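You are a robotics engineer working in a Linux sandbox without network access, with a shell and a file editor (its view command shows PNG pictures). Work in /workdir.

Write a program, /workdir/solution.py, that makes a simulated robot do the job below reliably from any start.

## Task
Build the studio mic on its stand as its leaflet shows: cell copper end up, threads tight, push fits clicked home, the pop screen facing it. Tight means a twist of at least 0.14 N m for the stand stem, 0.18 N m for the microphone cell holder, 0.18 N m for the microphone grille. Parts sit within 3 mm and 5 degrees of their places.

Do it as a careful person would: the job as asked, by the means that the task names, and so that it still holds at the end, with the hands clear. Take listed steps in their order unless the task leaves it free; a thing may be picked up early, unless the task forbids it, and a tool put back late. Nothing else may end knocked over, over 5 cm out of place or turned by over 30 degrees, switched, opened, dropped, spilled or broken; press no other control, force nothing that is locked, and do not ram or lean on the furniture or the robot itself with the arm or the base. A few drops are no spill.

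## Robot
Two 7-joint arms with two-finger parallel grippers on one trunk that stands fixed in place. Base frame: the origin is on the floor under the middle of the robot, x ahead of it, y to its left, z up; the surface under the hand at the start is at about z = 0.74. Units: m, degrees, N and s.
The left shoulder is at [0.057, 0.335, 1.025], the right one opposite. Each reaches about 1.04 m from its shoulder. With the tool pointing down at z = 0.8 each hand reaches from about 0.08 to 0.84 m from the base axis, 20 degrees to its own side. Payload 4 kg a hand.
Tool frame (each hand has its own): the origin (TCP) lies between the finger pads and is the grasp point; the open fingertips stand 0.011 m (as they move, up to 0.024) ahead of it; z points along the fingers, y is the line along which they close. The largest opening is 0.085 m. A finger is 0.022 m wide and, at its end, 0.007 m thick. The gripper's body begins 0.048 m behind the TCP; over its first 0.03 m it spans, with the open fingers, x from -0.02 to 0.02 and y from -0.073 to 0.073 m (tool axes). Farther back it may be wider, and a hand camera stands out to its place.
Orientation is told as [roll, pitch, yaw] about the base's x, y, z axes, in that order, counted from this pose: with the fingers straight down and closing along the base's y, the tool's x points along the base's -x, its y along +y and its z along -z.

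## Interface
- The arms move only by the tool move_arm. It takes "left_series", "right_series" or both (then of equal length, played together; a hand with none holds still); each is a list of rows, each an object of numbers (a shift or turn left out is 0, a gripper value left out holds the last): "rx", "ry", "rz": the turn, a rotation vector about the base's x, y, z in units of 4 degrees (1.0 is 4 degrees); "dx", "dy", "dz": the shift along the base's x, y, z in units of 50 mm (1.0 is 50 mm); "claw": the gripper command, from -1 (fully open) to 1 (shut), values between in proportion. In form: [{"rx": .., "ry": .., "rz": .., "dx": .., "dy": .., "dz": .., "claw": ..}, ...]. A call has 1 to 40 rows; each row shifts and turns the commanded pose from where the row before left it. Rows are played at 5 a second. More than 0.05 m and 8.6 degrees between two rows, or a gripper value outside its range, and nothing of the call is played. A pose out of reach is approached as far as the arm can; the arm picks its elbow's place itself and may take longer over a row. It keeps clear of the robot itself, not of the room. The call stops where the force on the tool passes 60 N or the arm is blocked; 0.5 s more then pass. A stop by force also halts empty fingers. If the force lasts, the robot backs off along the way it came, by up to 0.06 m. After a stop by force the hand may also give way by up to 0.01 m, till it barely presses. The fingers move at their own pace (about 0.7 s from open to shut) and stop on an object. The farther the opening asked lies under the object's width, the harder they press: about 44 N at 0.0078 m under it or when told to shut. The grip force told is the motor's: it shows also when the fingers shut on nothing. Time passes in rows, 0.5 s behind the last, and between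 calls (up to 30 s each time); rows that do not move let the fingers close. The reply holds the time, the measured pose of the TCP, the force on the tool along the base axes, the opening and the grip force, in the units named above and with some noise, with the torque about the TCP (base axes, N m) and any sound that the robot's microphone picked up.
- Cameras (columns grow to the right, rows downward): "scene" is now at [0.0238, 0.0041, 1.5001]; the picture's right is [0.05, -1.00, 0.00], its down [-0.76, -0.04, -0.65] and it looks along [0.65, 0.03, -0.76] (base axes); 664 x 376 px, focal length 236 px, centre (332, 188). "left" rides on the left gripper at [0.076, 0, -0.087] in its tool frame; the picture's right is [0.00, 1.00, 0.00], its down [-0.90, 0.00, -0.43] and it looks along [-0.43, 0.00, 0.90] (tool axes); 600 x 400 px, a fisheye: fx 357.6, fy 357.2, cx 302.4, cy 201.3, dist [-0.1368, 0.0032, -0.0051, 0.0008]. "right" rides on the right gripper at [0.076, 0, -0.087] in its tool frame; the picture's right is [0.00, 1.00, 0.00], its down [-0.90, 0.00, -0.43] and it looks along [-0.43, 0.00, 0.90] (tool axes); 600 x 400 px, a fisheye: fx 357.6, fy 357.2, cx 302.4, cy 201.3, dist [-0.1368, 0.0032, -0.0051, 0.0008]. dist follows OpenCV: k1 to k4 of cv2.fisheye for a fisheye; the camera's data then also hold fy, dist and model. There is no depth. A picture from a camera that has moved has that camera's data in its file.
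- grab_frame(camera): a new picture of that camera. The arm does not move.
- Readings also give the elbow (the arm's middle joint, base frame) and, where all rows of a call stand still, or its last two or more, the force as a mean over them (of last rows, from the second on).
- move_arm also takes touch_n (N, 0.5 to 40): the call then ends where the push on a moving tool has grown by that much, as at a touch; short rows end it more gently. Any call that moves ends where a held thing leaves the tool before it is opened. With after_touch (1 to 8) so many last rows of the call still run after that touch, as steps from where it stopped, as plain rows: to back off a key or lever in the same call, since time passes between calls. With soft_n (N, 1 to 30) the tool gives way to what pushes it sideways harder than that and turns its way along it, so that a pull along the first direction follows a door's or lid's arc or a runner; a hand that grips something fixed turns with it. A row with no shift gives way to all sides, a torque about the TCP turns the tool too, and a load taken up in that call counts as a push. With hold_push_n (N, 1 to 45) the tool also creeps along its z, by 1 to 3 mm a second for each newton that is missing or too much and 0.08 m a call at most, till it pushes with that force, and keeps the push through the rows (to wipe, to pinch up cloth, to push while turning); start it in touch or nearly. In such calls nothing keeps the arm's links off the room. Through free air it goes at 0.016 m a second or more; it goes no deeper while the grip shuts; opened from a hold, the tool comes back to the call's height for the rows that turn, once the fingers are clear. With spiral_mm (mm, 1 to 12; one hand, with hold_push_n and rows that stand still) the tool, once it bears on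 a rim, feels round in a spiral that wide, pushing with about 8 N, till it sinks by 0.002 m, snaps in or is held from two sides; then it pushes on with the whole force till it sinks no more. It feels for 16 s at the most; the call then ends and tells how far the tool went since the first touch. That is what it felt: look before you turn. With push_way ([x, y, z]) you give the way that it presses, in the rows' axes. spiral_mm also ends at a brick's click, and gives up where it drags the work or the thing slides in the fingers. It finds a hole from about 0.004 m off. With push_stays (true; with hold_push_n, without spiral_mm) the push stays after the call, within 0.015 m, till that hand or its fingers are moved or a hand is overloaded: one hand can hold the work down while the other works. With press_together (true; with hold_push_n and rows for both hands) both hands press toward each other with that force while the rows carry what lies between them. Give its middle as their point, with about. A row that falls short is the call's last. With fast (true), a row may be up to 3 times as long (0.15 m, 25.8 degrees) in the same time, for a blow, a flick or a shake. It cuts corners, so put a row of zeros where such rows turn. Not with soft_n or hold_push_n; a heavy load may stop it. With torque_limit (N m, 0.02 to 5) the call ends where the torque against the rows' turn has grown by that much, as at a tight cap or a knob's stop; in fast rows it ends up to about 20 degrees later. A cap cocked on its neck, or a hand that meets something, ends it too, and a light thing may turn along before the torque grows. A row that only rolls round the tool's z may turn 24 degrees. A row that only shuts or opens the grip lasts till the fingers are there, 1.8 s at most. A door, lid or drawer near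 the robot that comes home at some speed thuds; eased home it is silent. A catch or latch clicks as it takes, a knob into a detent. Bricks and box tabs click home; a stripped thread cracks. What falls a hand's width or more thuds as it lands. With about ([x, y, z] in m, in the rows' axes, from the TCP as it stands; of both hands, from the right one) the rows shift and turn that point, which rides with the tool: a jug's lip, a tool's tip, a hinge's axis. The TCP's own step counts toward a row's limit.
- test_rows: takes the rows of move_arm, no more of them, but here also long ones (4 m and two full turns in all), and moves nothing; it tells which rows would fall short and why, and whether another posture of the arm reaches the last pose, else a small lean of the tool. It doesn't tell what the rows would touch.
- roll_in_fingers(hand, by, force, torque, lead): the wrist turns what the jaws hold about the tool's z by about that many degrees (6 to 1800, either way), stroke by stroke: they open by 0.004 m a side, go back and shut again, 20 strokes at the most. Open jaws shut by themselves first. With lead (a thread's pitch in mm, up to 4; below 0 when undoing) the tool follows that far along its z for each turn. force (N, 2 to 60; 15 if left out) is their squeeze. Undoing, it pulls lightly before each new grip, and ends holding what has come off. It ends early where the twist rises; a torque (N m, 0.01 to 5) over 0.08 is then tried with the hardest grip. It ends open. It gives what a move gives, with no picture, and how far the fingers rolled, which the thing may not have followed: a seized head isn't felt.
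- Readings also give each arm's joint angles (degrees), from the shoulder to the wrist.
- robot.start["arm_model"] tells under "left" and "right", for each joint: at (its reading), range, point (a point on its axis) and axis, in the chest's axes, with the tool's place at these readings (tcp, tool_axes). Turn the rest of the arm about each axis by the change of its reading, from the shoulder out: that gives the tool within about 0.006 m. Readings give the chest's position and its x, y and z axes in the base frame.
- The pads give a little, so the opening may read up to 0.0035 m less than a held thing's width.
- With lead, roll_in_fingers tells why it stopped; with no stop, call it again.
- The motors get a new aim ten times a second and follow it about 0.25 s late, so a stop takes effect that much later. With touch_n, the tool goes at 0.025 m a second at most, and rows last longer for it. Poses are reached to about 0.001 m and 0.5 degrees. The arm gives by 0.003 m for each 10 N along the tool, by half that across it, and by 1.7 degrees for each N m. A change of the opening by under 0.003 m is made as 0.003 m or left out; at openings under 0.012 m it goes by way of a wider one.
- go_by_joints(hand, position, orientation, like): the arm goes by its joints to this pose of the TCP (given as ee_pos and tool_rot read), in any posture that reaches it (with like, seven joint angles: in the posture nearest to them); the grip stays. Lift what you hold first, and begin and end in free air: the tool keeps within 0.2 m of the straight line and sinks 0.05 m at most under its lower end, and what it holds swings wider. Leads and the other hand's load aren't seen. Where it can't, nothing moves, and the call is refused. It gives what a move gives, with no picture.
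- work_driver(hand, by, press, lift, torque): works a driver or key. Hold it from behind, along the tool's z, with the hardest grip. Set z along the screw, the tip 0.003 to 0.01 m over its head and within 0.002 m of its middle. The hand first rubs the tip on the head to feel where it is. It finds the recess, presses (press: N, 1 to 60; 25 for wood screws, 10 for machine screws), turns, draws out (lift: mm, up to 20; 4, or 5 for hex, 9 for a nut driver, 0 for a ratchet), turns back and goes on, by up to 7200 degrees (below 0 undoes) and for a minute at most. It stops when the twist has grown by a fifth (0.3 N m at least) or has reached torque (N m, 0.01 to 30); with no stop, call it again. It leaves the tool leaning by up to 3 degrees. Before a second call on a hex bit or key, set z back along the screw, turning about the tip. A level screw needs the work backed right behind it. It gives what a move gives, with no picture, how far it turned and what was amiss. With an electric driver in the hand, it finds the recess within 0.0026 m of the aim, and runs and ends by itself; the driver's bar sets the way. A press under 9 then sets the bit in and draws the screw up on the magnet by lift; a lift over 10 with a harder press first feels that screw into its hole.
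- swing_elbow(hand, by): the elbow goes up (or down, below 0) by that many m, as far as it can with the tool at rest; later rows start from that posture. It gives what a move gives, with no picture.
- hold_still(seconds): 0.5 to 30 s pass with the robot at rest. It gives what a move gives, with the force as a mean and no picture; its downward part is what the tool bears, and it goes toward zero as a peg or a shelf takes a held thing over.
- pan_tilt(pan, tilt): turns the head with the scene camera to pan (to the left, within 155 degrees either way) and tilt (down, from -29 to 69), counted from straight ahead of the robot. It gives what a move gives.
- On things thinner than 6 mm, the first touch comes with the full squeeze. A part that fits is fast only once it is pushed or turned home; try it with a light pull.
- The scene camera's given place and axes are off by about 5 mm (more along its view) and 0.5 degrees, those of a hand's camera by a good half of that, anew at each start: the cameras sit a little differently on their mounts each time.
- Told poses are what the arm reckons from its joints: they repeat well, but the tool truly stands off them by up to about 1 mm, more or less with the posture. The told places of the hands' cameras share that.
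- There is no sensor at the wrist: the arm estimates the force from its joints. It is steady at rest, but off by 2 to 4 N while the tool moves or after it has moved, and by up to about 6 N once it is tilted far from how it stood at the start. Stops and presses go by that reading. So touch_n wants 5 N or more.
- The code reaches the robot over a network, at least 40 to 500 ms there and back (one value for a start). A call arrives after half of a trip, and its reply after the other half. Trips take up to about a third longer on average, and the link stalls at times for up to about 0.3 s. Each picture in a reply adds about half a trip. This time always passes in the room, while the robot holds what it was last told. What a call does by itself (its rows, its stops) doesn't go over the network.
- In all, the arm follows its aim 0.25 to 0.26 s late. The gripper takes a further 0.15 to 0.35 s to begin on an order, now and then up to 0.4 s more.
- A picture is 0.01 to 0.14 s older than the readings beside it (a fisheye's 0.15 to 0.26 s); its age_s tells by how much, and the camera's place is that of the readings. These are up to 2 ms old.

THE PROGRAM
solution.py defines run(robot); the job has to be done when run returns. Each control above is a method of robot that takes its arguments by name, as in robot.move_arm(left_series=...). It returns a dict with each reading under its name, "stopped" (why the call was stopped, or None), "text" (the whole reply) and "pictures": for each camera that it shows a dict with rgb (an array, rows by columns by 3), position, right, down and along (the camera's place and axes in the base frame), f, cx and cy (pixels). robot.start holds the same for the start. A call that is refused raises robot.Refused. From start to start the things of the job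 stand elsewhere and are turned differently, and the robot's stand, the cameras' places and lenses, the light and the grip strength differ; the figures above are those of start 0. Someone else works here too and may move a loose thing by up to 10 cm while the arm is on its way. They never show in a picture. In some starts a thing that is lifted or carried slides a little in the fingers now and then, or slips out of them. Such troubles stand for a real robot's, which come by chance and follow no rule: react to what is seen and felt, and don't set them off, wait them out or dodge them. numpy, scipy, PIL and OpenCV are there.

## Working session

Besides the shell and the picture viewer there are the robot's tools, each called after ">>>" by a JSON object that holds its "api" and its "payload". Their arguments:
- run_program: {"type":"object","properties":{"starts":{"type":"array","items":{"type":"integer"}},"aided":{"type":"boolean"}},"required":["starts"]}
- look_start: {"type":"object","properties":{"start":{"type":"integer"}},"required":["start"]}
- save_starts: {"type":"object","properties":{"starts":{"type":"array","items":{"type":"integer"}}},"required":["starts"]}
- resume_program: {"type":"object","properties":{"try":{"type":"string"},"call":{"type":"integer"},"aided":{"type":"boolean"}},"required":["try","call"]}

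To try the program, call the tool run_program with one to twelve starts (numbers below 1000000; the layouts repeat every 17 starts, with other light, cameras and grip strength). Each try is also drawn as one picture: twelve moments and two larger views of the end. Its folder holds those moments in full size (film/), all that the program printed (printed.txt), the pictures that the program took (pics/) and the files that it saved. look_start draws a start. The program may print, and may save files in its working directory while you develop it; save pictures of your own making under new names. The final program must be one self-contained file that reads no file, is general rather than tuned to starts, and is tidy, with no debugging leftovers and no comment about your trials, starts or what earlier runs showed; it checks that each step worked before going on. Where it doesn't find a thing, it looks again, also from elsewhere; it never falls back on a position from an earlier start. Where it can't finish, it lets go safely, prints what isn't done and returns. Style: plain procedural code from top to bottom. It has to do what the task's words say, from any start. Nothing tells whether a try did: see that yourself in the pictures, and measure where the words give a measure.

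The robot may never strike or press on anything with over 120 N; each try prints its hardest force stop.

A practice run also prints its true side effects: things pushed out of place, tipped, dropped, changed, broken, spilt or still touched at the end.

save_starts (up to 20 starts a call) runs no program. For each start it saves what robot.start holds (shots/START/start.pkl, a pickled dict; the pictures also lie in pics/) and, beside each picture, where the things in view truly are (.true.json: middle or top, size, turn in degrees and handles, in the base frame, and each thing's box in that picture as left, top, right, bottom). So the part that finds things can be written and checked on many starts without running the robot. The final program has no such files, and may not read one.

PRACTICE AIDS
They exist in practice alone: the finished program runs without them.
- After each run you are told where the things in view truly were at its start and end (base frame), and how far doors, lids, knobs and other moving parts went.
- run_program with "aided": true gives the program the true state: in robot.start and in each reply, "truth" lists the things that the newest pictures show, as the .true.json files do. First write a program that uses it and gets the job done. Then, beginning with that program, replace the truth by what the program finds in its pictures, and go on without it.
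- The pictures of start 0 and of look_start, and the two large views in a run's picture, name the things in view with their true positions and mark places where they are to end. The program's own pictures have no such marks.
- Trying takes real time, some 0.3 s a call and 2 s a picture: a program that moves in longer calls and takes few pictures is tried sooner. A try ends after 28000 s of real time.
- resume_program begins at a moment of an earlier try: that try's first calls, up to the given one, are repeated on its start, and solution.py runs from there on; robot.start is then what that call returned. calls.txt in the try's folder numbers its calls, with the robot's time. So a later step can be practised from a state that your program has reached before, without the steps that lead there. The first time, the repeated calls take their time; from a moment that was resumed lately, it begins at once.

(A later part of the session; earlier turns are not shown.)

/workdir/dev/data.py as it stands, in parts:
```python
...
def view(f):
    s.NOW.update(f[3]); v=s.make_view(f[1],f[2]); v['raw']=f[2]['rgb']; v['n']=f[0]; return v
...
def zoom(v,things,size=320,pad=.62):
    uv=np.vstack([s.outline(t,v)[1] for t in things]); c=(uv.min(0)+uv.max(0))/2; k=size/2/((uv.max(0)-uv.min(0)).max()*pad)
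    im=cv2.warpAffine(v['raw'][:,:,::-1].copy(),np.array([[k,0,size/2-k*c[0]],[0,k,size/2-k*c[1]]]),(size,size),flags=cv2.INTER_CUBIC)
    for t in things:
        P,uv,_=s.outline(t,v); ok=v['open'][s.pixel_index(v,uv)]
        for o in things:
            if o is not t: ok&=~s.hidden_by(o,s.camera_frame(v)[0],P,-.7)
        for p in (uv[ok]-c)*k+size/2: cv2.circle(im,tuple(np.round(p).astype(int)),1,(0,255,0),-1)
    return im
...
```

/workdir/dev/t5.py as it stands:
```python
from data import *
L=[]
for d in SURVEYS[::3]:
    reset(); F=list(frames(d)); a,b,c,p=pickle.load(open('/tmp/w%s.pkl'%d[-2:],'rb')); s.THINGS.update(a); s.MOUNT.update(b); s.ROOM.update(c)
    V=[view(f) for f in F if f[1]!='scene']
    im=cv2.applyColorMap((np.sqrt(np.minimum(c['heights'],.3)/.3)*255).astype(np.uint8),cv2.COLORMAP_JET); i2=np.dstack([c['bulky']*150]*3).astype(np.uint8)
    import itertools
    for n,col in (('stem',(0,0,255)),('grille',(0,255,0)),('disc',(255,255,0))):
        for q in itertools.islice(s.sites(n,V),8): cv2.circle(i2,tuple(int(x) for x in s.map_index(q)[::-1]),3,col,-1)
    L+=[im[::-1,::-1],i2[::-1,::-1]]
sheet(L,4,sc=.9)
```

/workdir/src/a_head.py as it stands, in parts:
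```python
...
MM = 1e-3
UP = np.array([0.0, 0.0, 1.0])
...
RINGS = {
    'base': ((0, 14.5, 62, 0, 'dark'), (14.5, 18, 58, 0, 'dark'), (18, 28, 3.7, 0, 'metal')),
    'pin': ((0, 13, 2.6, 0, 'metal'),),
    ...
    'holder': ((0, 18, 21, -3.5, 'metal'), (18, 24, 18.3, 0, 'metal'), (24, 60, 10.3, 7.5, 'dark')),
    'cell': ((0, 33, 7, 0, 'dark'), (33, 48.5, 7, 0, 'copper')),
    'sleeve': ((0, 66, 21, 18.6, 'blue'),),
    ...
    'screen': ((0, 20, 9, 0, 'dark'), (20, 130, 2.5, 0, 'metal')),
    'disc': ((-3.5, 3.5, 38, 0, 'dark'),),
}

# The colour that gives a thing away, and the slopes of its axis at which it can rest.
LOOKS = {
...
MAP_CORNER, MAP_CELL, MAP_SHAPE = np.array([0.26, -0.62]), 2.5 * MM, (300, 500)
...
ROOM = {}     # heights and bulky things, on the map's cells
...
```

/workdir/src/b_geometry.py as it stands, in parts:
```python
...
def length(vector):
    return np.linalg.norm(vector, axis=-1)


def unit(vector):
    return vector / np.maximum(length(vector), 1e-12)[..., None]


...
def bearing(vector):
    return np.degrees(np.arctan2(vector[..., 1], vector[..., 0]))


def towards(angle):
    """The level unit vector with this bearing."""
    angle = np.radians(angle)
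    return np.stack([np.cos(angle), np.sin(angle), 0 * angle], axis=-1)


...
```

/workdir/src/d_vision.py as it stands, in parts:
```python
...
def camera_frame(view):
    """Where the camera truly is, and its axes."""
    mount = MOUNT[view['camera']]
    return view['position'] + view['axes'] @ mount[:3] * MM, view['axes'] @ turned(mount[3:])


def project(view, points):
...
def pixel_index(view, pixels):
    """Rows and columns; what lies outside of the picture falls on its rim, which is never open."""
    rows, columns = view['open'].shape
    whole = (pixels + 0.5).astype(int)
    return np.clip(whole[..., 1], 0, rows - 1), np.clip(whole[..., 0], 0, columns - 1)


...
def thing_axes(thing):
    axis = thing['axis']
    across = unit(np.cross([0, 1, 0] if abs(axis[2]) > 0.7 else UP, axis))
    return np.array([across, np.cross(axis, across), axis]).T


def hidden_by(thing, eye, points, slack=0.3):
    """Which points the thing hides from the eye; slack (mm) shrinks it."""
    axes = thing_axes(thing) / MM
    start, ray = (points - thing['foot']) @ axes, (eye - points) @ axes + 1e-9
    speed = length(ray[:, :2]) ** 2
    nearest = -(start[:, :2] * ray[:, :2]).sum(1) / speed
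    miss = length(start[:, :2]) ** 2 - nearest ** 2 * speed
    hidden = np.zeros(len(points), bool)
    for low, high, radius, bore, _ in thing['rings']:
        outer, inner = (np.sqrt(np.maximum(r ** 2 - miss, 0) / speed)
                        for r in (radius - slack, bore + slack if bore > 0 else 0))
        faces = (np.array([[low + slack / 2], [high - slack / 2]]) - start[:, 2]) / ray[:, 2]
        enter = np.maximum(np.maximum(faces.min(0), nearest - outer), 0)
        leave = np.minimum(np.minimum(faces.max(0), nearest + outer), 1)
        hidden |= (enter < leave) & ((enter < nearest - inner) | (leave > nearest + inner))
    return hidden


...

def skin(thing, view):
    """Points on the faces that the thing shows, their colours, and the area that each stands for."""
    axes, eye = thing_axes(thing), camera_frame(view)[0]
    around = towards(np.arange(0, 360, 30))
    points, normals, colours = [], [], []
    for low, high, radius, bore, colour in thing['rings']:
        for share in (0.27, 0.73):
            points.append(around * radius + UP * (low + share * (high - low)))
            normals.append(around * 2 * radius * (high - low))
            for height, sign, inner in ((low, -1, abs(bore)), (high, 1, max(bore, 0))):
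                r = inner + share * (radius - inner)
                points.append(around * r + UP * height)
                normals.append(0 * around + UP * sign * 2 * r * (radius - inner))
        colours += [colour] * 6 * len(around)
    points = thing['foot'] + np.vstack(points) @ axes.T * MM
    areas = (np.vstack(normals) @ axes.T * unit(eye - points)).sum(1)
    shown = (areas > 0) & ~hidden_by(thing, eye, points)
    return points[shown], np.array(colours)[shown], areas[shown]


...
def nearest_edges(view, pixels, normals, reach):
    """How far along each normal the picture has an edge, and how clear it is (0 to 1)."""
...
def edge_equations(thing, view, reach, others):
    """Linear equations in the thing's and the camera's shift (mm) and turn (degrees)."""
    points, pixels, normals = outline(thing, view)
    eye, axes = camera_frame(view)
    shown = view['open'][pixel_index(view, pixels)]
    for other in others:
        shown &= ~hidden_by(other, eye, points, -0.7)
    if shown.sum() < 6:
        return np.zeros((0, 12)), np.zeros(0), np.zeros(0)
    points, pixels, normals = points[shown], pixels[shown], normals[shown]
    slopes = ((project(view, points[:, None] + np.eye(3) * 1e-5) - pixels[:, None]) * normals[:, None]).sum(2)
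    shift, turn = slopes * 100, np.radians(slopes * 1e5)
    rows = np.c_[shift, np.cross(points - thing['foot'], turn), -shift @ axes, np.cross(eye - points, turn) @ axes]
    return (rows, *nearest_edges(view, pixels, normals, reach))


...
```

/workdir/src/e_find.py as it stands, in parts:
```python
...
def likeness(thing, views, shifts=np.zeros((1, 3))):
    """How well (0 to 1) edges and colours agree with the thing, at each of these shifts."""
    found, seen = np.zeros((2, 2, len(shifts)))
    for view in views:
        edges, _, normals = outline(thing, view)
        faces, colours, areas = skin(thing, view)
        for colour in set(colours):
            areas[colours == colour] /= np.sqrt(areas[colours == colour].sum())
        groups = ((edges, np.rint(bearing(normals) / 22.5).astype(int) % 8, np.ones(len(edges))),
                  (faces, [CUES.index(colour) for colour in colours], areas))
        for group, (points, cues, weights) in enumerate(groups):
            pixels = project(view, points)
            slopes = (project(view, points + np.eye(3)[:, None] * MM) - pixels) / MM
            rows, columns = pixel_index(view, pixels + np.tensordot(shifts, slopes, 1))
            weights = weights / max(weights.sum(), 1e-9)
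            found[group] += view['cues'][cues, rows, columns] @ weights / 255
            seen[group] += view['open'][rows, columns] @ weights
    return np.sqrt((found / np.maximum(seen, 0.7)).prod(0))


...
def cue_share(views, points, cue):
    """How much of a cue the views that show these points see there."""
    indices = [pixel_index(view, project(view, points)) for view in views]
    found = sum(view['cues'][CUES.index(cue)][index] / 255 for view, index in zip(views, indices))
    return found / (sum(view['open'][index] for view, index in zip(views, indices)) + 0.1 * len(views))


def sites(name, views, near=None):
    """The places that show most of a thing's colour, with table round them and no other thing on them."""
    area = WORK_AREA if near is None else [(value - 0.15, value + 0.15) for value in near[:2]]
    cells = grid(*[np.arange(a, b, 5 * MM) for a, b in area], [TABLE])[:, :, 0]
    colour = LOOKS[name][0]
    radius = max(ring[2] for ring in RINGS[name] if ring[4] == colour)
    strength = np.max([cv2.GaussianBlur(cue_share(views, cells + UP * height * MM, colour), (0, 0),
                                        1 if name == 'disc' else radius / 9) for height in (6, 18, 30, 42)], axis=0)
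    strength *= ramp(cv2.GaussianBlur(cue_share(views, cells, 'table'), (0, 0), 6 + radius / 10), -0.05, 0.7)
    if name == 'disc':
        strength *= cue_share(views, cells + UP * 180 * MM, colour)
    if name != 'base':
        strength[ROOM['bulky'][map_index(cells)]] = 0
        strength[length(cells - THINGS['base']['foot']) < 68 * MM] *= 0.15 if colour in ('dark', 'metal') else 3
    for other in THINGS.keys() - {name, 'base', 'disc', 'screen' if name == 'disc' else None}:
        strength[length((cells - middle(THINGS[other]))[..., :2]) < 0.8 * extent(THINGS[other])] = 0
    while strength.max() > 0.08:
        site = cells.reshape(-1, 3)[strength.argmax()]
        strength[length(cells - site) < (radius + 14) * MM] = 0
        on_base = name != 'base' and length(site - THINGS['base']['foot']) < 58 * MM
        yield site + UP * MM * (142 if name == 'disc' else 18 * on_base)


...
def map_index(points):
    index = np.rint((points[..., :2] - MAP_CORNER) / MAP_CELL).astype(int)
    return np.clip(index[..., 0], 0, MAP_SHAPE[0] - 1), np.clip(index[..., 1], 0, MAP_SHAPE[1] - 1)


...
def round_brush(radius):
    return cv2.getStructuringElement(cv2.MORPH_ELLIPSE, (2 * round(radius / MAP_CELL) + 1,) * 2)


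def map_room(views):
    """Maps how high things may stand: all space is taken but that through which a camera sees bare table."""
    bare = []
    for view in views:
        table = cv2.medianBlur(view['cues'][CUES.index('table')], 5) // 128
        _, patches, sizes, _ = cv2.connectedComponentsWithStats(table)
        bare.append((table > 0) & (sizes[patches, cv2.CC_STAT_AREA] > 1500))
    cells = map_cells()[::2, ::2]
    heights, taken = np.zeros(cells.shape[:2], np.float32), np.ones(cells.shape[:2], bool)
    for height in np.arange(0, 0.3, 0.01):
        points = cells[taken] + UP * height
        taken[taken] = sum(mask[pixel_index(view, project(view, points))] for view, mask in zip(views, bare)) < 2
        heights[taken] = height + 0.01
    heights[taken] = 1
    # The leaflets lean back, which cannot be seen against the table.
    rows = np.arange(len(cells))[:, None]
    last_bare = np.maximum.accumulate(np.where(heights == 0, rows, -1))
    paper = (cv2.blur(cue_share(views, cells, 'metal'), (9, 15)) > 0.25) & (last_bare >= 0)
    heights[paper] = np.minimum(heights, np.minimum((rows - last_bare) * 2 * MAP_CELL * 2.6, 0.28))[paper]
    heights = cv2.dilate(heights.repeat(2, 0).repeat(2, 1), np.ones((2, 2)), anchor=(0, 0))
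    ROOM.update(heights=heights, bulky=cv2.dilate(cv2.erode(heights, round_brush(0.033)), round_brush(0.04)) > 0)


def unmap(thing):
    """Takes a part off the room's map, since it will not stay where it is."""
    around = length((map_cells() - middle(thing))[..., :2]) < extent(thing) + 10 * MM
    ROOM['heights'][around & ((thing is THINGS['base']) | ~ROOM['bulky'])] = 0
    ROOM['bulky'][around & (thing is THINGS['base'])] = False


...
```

View /workdir/v/a.png

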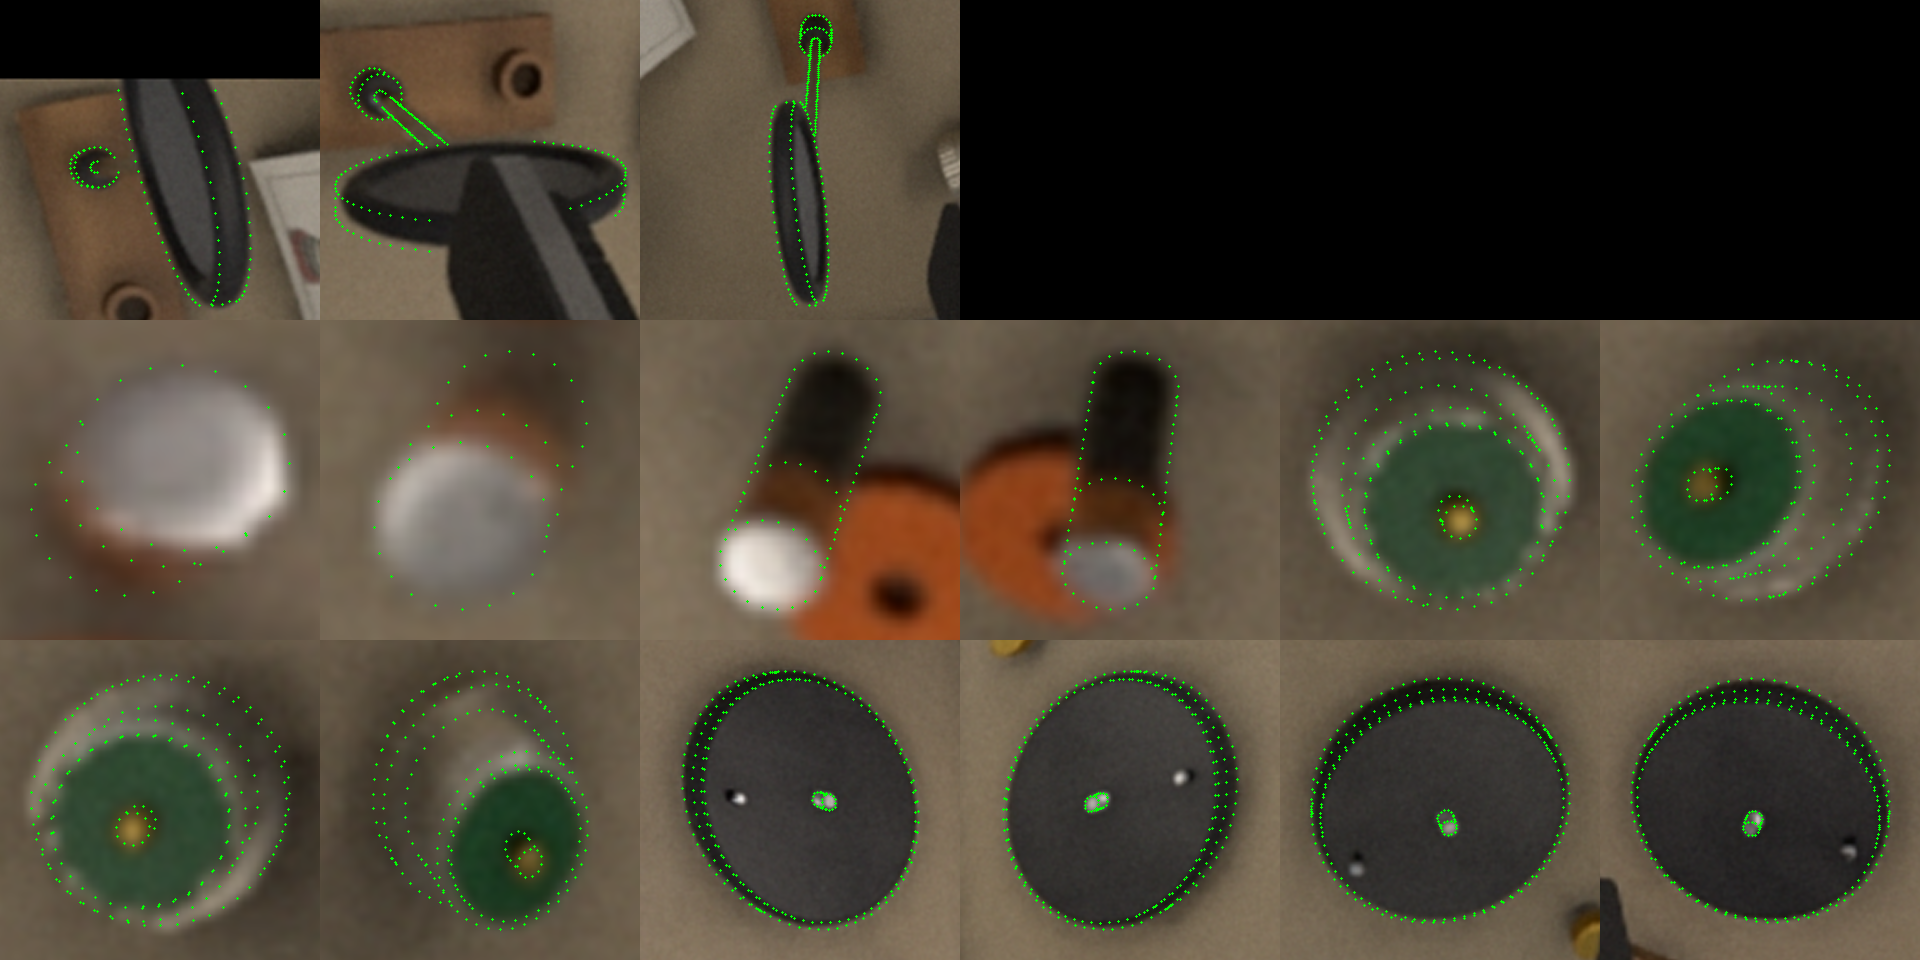

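```bash
cd /workdir; python - <<'EOF'
s=open('/workdir/src/d_vision.py').read()
a=s.index('def hidden_by('); b=s.index('def skin(')
s=s[:a]+'''def ring_hits(thing, eye, points, slack=0.0):
    """Where the rays from the eye (0) through the points (1) meet each ring, shrunk by slack (mm)."""
    axes = thing_axes(thing) / MM
    start, ray = (eye - thing['foot']) @ axes, (points - eye) @ axes + 1e-9
    speed = length(ray[:, :2]) ** 2
    nearest = -ray[:, :2] @ start[:2] / speed
    miss = start[:2] @ start[:2] - nearest ** 2 * speed
    low, high, radius, bore = np.array([ring[:4] for ring in thing['rings']]).T[..., None]
    outer, inner = (np.sqrt(np.maximum(r ** 2 - miss, 0) / speed) for r in (radius - slack, (bore + slack) * (bore > 0)))
    faces = (np.array([low + slack / 2, high - slack / 2]) - start[2]) / ray[:, 2]
    enter, leave = np.maximum(faces.min(0), nearest - outer), np.minimum(faces.max(0), nearest + outer)
    enter = np.where(abs(enter - nearest) < inner, nearest + inner, enter)
    return np.where((enter < leave) & (enter > 0), enter, np.inf)


def hidden_by(thing, eye, points, slack=0.4):
    return ring_hits(thing, eye, points, slack).min(0) < 1


def colours_behind(thing, eye, points):
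    hits = ring_hits(thing, eye, points)
    return np.where(np.isfinite(hits.min(0)), np.array([ring[4] for ring in thing['rings']])[hits.argmin(0)], '')


def outline(thing, view):
    """Points on the edges that the thing shows, their pixels, the way across each edge, and its worth."""
    axes, eye = thing_axes(thing), camera_frame(view)[0]
    local_eye = (eye - thing['foot']) @ axes / MM
    points, tangents = [], []
    for low, high, radius, bore, _ in thing['rings']:
        for height, r in ((low + BEVEL, radius - BEVEL), (high - BEVEL, radius - BEVEL), (low, abs(bore)), (high, bore)):
            if r > 0:
                around = towards(np.linspace(0, 360, int(min(2 * r + 6, 96)), endpoint=False))
                points.append(around * r + UP * height)
                tangents.append(around[:, [1, 0, 2]] * [-1, 1, 0])
        if length(local_eye[:2]) > radius:
            heights = np.arange(low + 1.5, high - 1, 2.5)[:, None]
            for sign in (1, -1):
                angle = bearing(local_eye) + sign * np.degrees(np.arccos(radius / length(local_eye[:2])))
                points.append(towards(angle) * radius + UP * heights)
                tangents.append(UP + 0 * heights)
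    points, tangents = thing['foot'] + np.vstack(points) @ axes.T * MM, np.vstack(tangents) @ axes.T
    across = np.cross(tangents, unit(eye - points))
    one, other = (colours_behind(thing, eye, points + unit(across) * step * MM) for step in (0.7, -0.7))
    worth = length(across) * np.where(one != other, 1, 0.35 * (one != 'dark'))
    shown = ~hidden_by(thing, eye, points) & (worth > 0.1)
    points, tangents = points[shown], tangents[shown]
    pixels = project(view, points)
    return points, pixels, unit(project(view, points + tangents * 1e-4) - pixels)[:, ::-1] * [1, -1], worth[shown]


'''+s[b:]
s=s.replace("points, pixels, normals = outline(thing, view)","points, pixels, normals, worth = outline(thing, view)")
s=s.replace("    return (rows, *nearest_edges(view, pixels, normals, reach))","    offsets, clearness = nearest_edges(view, pixels, normals, reach)\n    return rows, offsets, clearness * worth[shown]")
open('/workdir/src/d_vision.py','w').write(s)
s=open('/workdir/src/e_find.py').read()
s=s.replace("edges, _, normals = outline","edges, _, normals, worth = outline").replace("% 8, np.ones(len(edges)))","% 8, worth)")
a=s.index("    heights, taken = np.zeros(cells.shape"); b=s.index("def unmap(")
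s=s[:a]+'''    heights, taken = np.zeros(cells.shape[:2], np.float32), np.ones(cells.shape[:2], bool)
    for height in np.arange(0, 0.3, 0.01):
        indices = [pixel_index(view, project(view, cells[taken] + UP * height)) for view in views]
        showing = sum(view['open'][index] for view, index in zip(views, indices))
        taken[taken] = sum(mask[index] for mask, index in zip(bare, indices)) < 1 + (showing > 3) * (height == 0)
        heights[taken] = height + 0.01
    heights[taken] = 1
    # The leaflets lean back, which cannot be seen against the table.
    rows = np.arange(len(cells))[:, None]
    last_bare = np.maximum.accumulate(np.where(heights == 0, rows, -1))
    paper = (cv2.blur(cue_share(views, cells, 'metal'), (15, 15)) > 0.15) & (last_bare >= 0)
    paper &= cv2.morphologyEx(heights, cv2.MORPH_OPEN, np.ones((12, 24))) > 0
    heights[paper] = np.minimum((rows - last_bare) * 2 * MAP_CELL * 2.6, 0.28)[paper]
    heights = cv2.dilate(heights.repeat(2, 0).repeat(2, 1), np.ones((2, 2)), anchor=(0, 0))
    ROOM.update(heights=heights, bulky=cv2.dilate(cv2.erode(heights, round_brush(0.033)), round_brush(0.036)) > 0)


'''+s[b:]
s=s.replace("        strength *= cue_share(views, cells + UP * 180 * MM, colour)\n","        strength *= cue_share(views, cells + UP * 180 * MM, colour) * (ROOM['heights'][map_index(cells)] > 0)\n")
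open('/workdir/src/e_find.py','w').write(s)
s=open('/workdir/src/a_head.py').read()
s=s.replace("((0, 14.5, 62, 0, 'dark'), (14.5, 18, 58, 0, 'dark')","((0, 15, 62, 0, 'dark'), (15, 18, 58, 0, 'dark')")
s=s.replace("(33, 48.5, 7, 0, 'copper'))","(33, 48, 7, 0, 'copper'), (48, 49, 6.5, 0, 'metal'))")
s=s.replace("((-3.5, 3.5, 38, 0, 'dark'),)","((-2.8, 2.8, 37.5, 0, 'dark'),)")
s=s.replace("# The colour that gives","BEVEL = 0.2\n\n# The colour that gives")
open('/workdir/src/a_head.py','w').write(s)
EOF
sed -i 's/P,uv,_=s.outline(t,v)/P,uv,_,_=s.outline(t,v)/' dev/data.py
export OMP_NUM_THREADS=1 OPENBLAS_NUM_THREADS=1; python dev/t4.py 0 & python dev/t4.py 1; wait; python dev/t5.py
```

```text
34 bas 71 dam 88 rin 84 pre 65 sle 67 lin 88 z0.9228 a0.8 dis 79 hol 74 ste 85 cel 69 spa 82 cap 81 gri 84 pin 0.54 -0.3 45.9 17s
35 bas 80 dam 90 rin 82 pre 74 sle 87 lin 93 z0.9198 a0.8 dis 73 hol 72 ste 79 cel 70 spa 82 cap 71 gri 77 pin 0.53 -0.2 45.9 19s
36 bas 76 dam 87 rin 82 pre 70 sle 83 lin 86 z0.9216 a0.4 dis 80 ERR3 hol 77 ste 85 cel 65 spa 88 cap 75 gri 81 pin 0.54 0.6 45.7 15s
37 bas 83 dam 91 rin 83 pre 59 sle 91 lin 94 z0.9214 a0.1 dis 81 hol 78 ste 85 cell MISSING spa 88 cap 74 gri 83 pin 0.58 0.4 46.3 16s
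38 bas 70 dam 87 rin 83 pre 71 sle 83 lin 93 z0.9212 a1.3 dis 80 hol 81 ste 83 cell MISSING spa 85 cap 78 gri 79 pin 0.57 0.1 46.1 16s
39 bas 73 dam 83 rin 88 pre 70 sle 84 lin 92 z0.9211 a0.5 dis 69 hol 78 ste 82 cell MISSING spa 87 cap 75 gri 81 pin 0.59 0.1 46.1 16s
41 bas 70 dam 90 rin 81 pre 75 sle 85 lin 93 z0.9214 a0.5 dis 80 hol 76 ste 85 cel 70 spa 84 cap 84 gri 80 pin 0.63 0.4 46.2 13s
40 bas 70 dam 92 rin 83 pre 69 sle 85 lin 92 z0.9214 a0.9 dis 82 hol 78 ste 85 cel 69 spa 81 cap 79 gri 84 pin 0.63 0.1 46.2 17s
45 bas 73 dam 90 rin 84 pre 69 sle 88 lin 91 z0.9216 a0.3 dis 84 hol 79 ste 82 cell MISSING spa 85 cap 75 gri 82 pin 0.57 -0.3 46.0 15s
42 bas 65 dam 89 rin 82 pre 67 sle 84 lin 87 z0.9211 a0.8 dis 83 hol 77 ste 81 cel 71 spa 81 cap 77 gri 81 pin 0.64 0.1 46.0 18s
49 bas 66 dam 90 rin 80 pre 64 sle 86 lin 92 z0.9214 a1.1 dis 83 hol 77 ste 87 cel 73 spa 83 cap 72 gri 82 pin 0.63 0.4 45.9 14s
48 bas 76 dam 90 rin 84 pre 70 sle 87 lin 93 z0.9211 a0.7 dis 85 hol 76 ste 83 cel 71 spa 85 cap 79 gri 82 pin 0.62 0.3 46.0 17s
```

View /workdir/v/a.png

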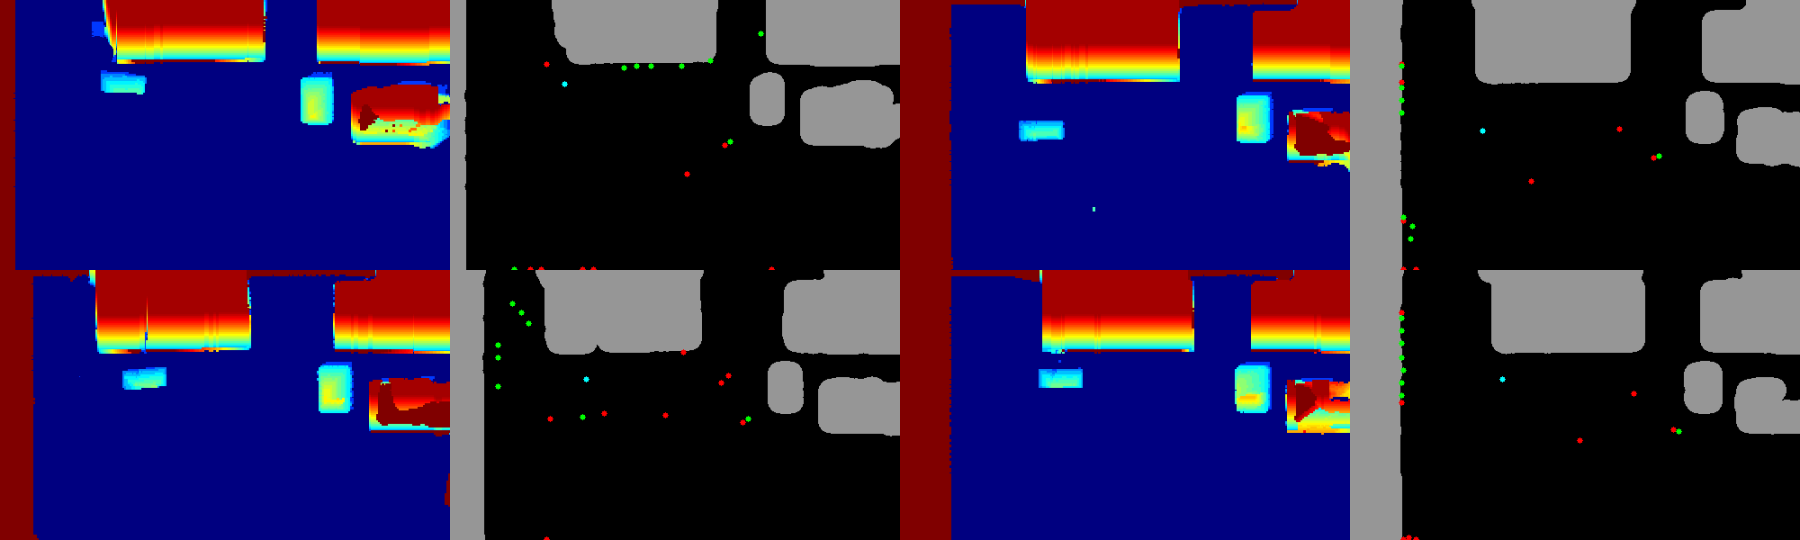

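```bash
cd /workdir && wc -l src/*.py && cat src/a_head.py src/b_geometry.py src/c_motion.py
```

```text
   88 src/a_head.py
   86 src/b_geometry.py
   59 src/c_motion.py
  244 src/d_vision.py
  194 src/e_find.py
  165 src/f_plan.py
  836 total
"""Builds the studio microphone on its stand, part by part in the order of its leaflet.

Every part is a stack of rings round one axis. The hand cameras find these shapes on the table, a
hand stands the part up and takes it from above, lines it up with the stand in one picture and
sets it on by touch. Lengths are in metres and angles in degrees, but in the tables, which are in mm.
"""
import itertools

import cv2
import numpy as np
from scipy.spatial.transform import Rotation

MM = 1e-3
UP = np.array([0.0, 0.0, 1.0])
FLAT = np.array([1.0, 1.0, 0.0])
TABLE = 0.74

SIDE = {'left': 1, 'right': -1}
SHOULDER = {hand: np.array([0.06, 0.33 * side, 1.025]) for hand, side in SIDE.items()}
UPPER_ARM, FOREARM, WRIST = 0.4208, 0.3143, 0.3096

NOW = {}      # the robot and its newest readings
THINGS = {}   # name: where its foot is, the way its axis points, and its rings
MOUNT = {}    # camera: how far it sits off its given place (mm) and axes (degrees)

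# Rings from the foot up: from, to, radius, bore (below 0: open at the bottom only), colour.
RINGS = {
    'base': ((0, 15, 62, 0, 'dark'), (15, 18, 58, 0, 'dark'), (18, 28, 3.7, 0, 'metal')),
    'pin': ((0, 13, 2.6, 0, 'metal'),),
    'stem': ((0, 22, 13, -4, 'dark'), (22, 48, 3.7, 0, 'metal')),
    'spacer': ((0, 8, 15, 4.5, 'gold'),),
    'damper': ((0, 8, 19, 4.5, 'orange'),),
    'holder': ((0, 18, 21, -3.5, 'metal'), (18, 24, 18.3, 0, 'metal'), (24, 60, 10.3, 7.5, 'dark')),
    'cell': ((0, 33, 7, 0, 'dark'), (33, 48, 7, 0, 'copper'), (48, 49, 6.5, 0, 'metal')),
    'sleeve': ((0, 66, 21, 18.6, 'blue'),),
    'preamp': ((0, 5.5, 18, 0, 'metal'), (5.5, 11.5, 21, 0, 'metal'), (11.5, 29, 16.4, 0, 'metal'),
               (29, 30.5, 14, 0, 'green'), (30.5, 37, 2.6, 0, 'gold')),
    'capsule': ((0, 9, 12.2, -2.8, 'metal'), (9, 22, 12.4, 0, 'gold')),
    'ring': ((0, 8, 21.5, 17, 'red'),),
    'liner': ((0, 29, 16, -13, 'yellow'),),
    'grille': ((0, 9, 21, -16.5, 'metal'), (9, 47, 21, 0, 'metal')),
    'screen': ((0, 20, 9, 0, 'dark'), (20, 130, 2.5, 0, 'metal')),
    'disc': ((-2.8, 2.8, 37.5, 0, 'dark'),),
}

BEVEL = 0.2

# The colour that gives a thing away, and the slopes of its axis at which it can rest.
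LOOKS = {
    'base': ('dark', (90,)), 'stem': ('dark', (90, 0)), 'spacer': ('gold', (90,)), 'damper': ('orange', (90, 0)),
    'holder': ('dark', (90, 0, -90)), 'cell': ('dark', (90, 0, -90)), 'sleeve': ('blue', (90, 0)),
    'preamp': ('green', (90, 28, -14, -62)), 'capsule': ('gold', (90, 0, -90)), 'ring': ('red', (90, 0)),
    'liner': ('yellow', (90, 0, -90)), 'grille': ('metal', (90, 0, -90)), 'disc': ('dark', (0,)),
}

# Logarithms of red over green and of blue over green, with the table's colour taken for white.
HUES = {'gold': (0.14, -0.7), 'yellow': (0.01, -0.38), 'orange': (0.57, -0.58), 'copper': (0.32, -0.33),
        'red': (0.62, 0.03), 'blue': (-0.43, 0.65), 'green': (-0.66, -0.22)}
CUES = [*range(8), 'dark', 'metal', 'table', *HUES]
SURE = 0.55                                # likeness from which a thing counts as seen
STANDING = (5, 5, 0.3, 0.02, 0.02, 10)     # play of a thing on the table, in mm and degrees

# In the leaflet's order. seat: its foot above the table when home; hold: the fingertips above
# its foot; proud: how far above the seat it may stop when set on; feel: the opening at which
# the fingertips bear on its top; twist: N m for a thread.
PARTS = {
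    'stem': dict(seat=18, hold=4, proud=7, feel=0, twist=0.25),
    'spacer': dict(seat=40, hold=2, proud=4, feel=16),
    'damper': dict(seat=48, hold=2, proud=4, feel=16),
    'holder': dict(seat=56, hold=3, proud=7, feel=13, twist=0.3),
    'cell': dict(seat=81, hold=38, proud=10, feel=0),
    'sleeve': dict(seat=74, hold=40, proud=3.7, feel=32, clicks=True),
    'preamp': dict(seat=134.5, hold=13, proud=3.5, feel=16, clicks=True),
    'capsule': dict(seat=165, hold=8, proud=3.5, feel=0, clicks=True),
    'ring': dict(seat=146, hold=1.5, proud=2, feel=37),
    'liner': dict(seat=164, hold=16, proud=4, feel=0),
    'grille': dict(seat=154, hold=12, proud=5.5, feel=13, twist=0.28),
    'screen': dict(seat=18, hold=159.5, proud=9, clicks=True),
}
PIN_CIRCLE = 46 * MM
DISC_HEIGHT = 168

WORK_AREA = ((0.24, 0.92), (-0.45, 0.5))
MAP_CORNER, MAP_CELL, MAP_SHAPE = np.array([0.26, -0.62]), 2.5 * MM, (300, 500)
MARGINS = (15 * MM, 7.5 * MM, 2.5 * MM)
PARK = {'left': np.array([0.33, 0.31, 1.08, 0, 0, -40]), 'right': np.array([0.33, -0.44, 1.08, 0, 0, 20])}
ROOM = {}     # heights and bulky things, on the map's cells
HELD = {}     # the hand, the name, and the thing in the tool frame


# ---------------------------------------------------------------- geometry

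def length(vector):
    return np.linalg.norm(vector, axis=-1)


def unit(vector):
    return vector / np.maximum(length(vector), 1e-12)[..., None]


def wrap(angle):
    return (angle + 180) % 360 - 180


def bearing(vector):
    return np.degrees(np.arctan2(vector[..., 1], vector[..., 0]))


def towards(angle):
    """The level unit vector with this bearing."""
    angle = np.radians(angle)
    return np.stack([np.cos(angle), np.sin(angle), 0 * angle], axis=-1)


def turned(rotation_vector):
    return Rotation.from_rotvec(rotation_vector, degrees=True).as_matrix()


def angle_between(a, b):
    return np.degrees(np.arccos(np.clip(a @ b, -1, 1)))


def tool_axes(pose):
    """A pose is x, y, z, the lean about x and y, and the bearing of the hand's camera side."""
    return turned(pose[..., 3:] * FLAT) @ turned(pose[..., 3:] * UP) * [1, -1, -1]


def make_pose(hand, position, axes, roll=0.0):
    """The pose with these axes; its bearing is counted so that the wrist's roll is near `roll`."""
    lean = unit(np.cross(-UP, axes[:, 2])) * angle_between(-UP, axes[:, 2])
    near = bearing(position - SHOULDER[hand]) - SIDE[hand] * roll
    return np.r_[position, lean[:2], near + wrap(bearing(turned(-lean) @ axes[:, 0]) - near)]


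def upright_pose(hand, position, heading):
    return make_pose(hand, np.asarray(position), tool_axes(np.r_[np.zeros(5), heading]))


def shifted(pose, shift):
    return pose + np.r_[shift, 0, 0, 0]


def arm_posture(hand, poses):
    """Wrist, elbow and the three wrist angles at these poses, with the elbow as high as it goes."""
    axes = tool_axes(poses)
    wrist = poses[:, :3] - axes[:, :, 2] * WRIST - SHOULDER[hand]
    span, along = length(wrist)[:, None], unit(wrist)
    above = unit(UP - along * along[:, 2:])
    ahead = (UPPER_ARM ** 2 - FOREARM ** 2 + span ** 2) / (2 * span)
    elbow = along * ahead + above * np.sqrt(np.maximum(UPPER_ARM ** 2 - ahead ** 2, 0))
    forearm, hinge = unit(wrist - elbow), np.cross(above, along)
    local = np.stack([np.cross(hinge, forearm), hinge, forearm], axis=1) @ axes
    angles = np.degrees([np.arctan2(local[:, 1, 2], local[:, 0, 2]),
                         np.arccos(np.clip(local[:, 2, 2], -1, 1)),
                         np.arctan2(-local[:, 2, 1], local[:, 2, 0])])
    return wrist + SHOULDER[hand], elbow + SHOULDER[hand], angles


def fingertip(opening):
    """How far the fingertips stand ahead of the TCP."""
    return (23.5 - 12.5 * (max(opening - 0.02, 0) / 0.065) ** 2.2) * MM


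def hand_boxes(opening):
    """Boxes in the tool frame, as ranges of x, y and z, that enclose the hand."""
    gap, end = opening / 2 / MM, fingertip(opening) / MM
    wide = 61 + 0.3 * gap
    boxes = [((-half, half), (side * gap, side * (gap + thick)), (end - back - 19, end - back))
             for half, thick, back in ((11, 8, 0), (11, 15, 19), (18, 32, 38)) for side in (1, -1)]
    boxes += [((-20, 20), (side * 12, side * wide), (-95, end - 57)) for side in (1, -1)]
    boxes += [((-20, 20), (-12, 12), (-78, -48)), ((-54, 38), (-38, 38), (-125, -78)),
              ((62, 100), (-15, 15), (-112, -80)), ((38, 80), (-46, 46), (-168, -132)),
              ((-42, 42), (-42, 42), (-350, -125))]
    return np.array(boxes) * MM


# ---------------------------------------------------------------- moving the hands

def call(control, **arguments):
    """Runs one of the robot's controls and keeps its readings."""
    try:
        NOW.update(getattr(NOW['robot'], control)(**arguments))
    except NOW['robot'].Refused as refusal:
        raise RuntimeError(f'{control} was refused: {refusal}') from None
    if 'left the tool' in NOW['text']:
        raise RuntimeError('it slipped out of the fingers')


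def pose_now(hand):
    axes = Rotation.from_euler('xyz', NOW[hand + '_tool_rot'], degrees=True).as_matrix() * [-1, 1, -1]
    return make_pose(hand, np.array(NOW[hand + '_ee_pos']), axes, NOW[hand + '_joint angles'][6])


def opening_now(hand):
    return NOW[hand + '_gripper_width']


def play(hand, poses, **options):
    """Plays the steps between these poses; tells whether the call was stopped."""
    axes = tool_axes(poses)
    turns = Rotation.from_matrix(axes[1:] @ axes[:-1].transpose(0, 2, 1)).as_rotvec(degrees=True)
    steps = np.c_[np.diff(poses[:, :3], axis=0) / 0.05, turns / 4]
    rows = [dict(zip(('dx', 'dy', 'dz', 'rx', 'ry', 'rz'), step)) for step in steps.tolist()]
    call('move_arm', **{hand + '_series': rows}, **options)
    return bool(NOW['stopped'])


def set_opening(hand, opening):
    call('move_arm', **{hand + '_series': [{'claw': float(np.clip(1 - opening / 0.0425, -1, 1))}]})


def keep_elbow_up(hand):
    """The elbow strays sideways while the wrist turns, and would meet what stands beside the table."""
    stray = np.array(NOW[hand + '_elbow']) - arm_posture(hand, pose_now(hand)[None])[1][0]
    outside = NOW[hand + '_elbow'][1] * SIDE[hand] > 0.33
    if length(stray) > (0.025 if outside else 0.06):
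        call('swing_elbow', hand=hand, by=0.1)


def move(hand, goal):
    """Goes straight to a pose through free air, in pieces short enough to watch the elbow."""
    change = goal - pose_now(hand)
    pieces = int(np.ceil(max(length(change[:3]) / 0.5, length(change[3:5]) / 14, abs(change[5]) / 48, 0.1)))
    for left in range(pieces, 0, -1):
        start = pose_now(hand)
        change = (goal - start) / left
        rows = max(length(change[:3]) / 0.035, (length(change[3:5]) + abs(change[5])) / 8.2, 1)
        if play(hand, np.linspace(start, start + change, int(np.ceil(rows)) + 1)):
            raise RuntimeError(f'the {hand} arm was stopped: {NOW["stopped"]}')
        keep_elbow_up(hand)
    miss = goal - pose_now(hand)
    if length(miss[:3]) > 6 * MM or length(miss[3:]) > 3:
        raise RuntimeError(f'the {hand} hand fell short of its aim')
```

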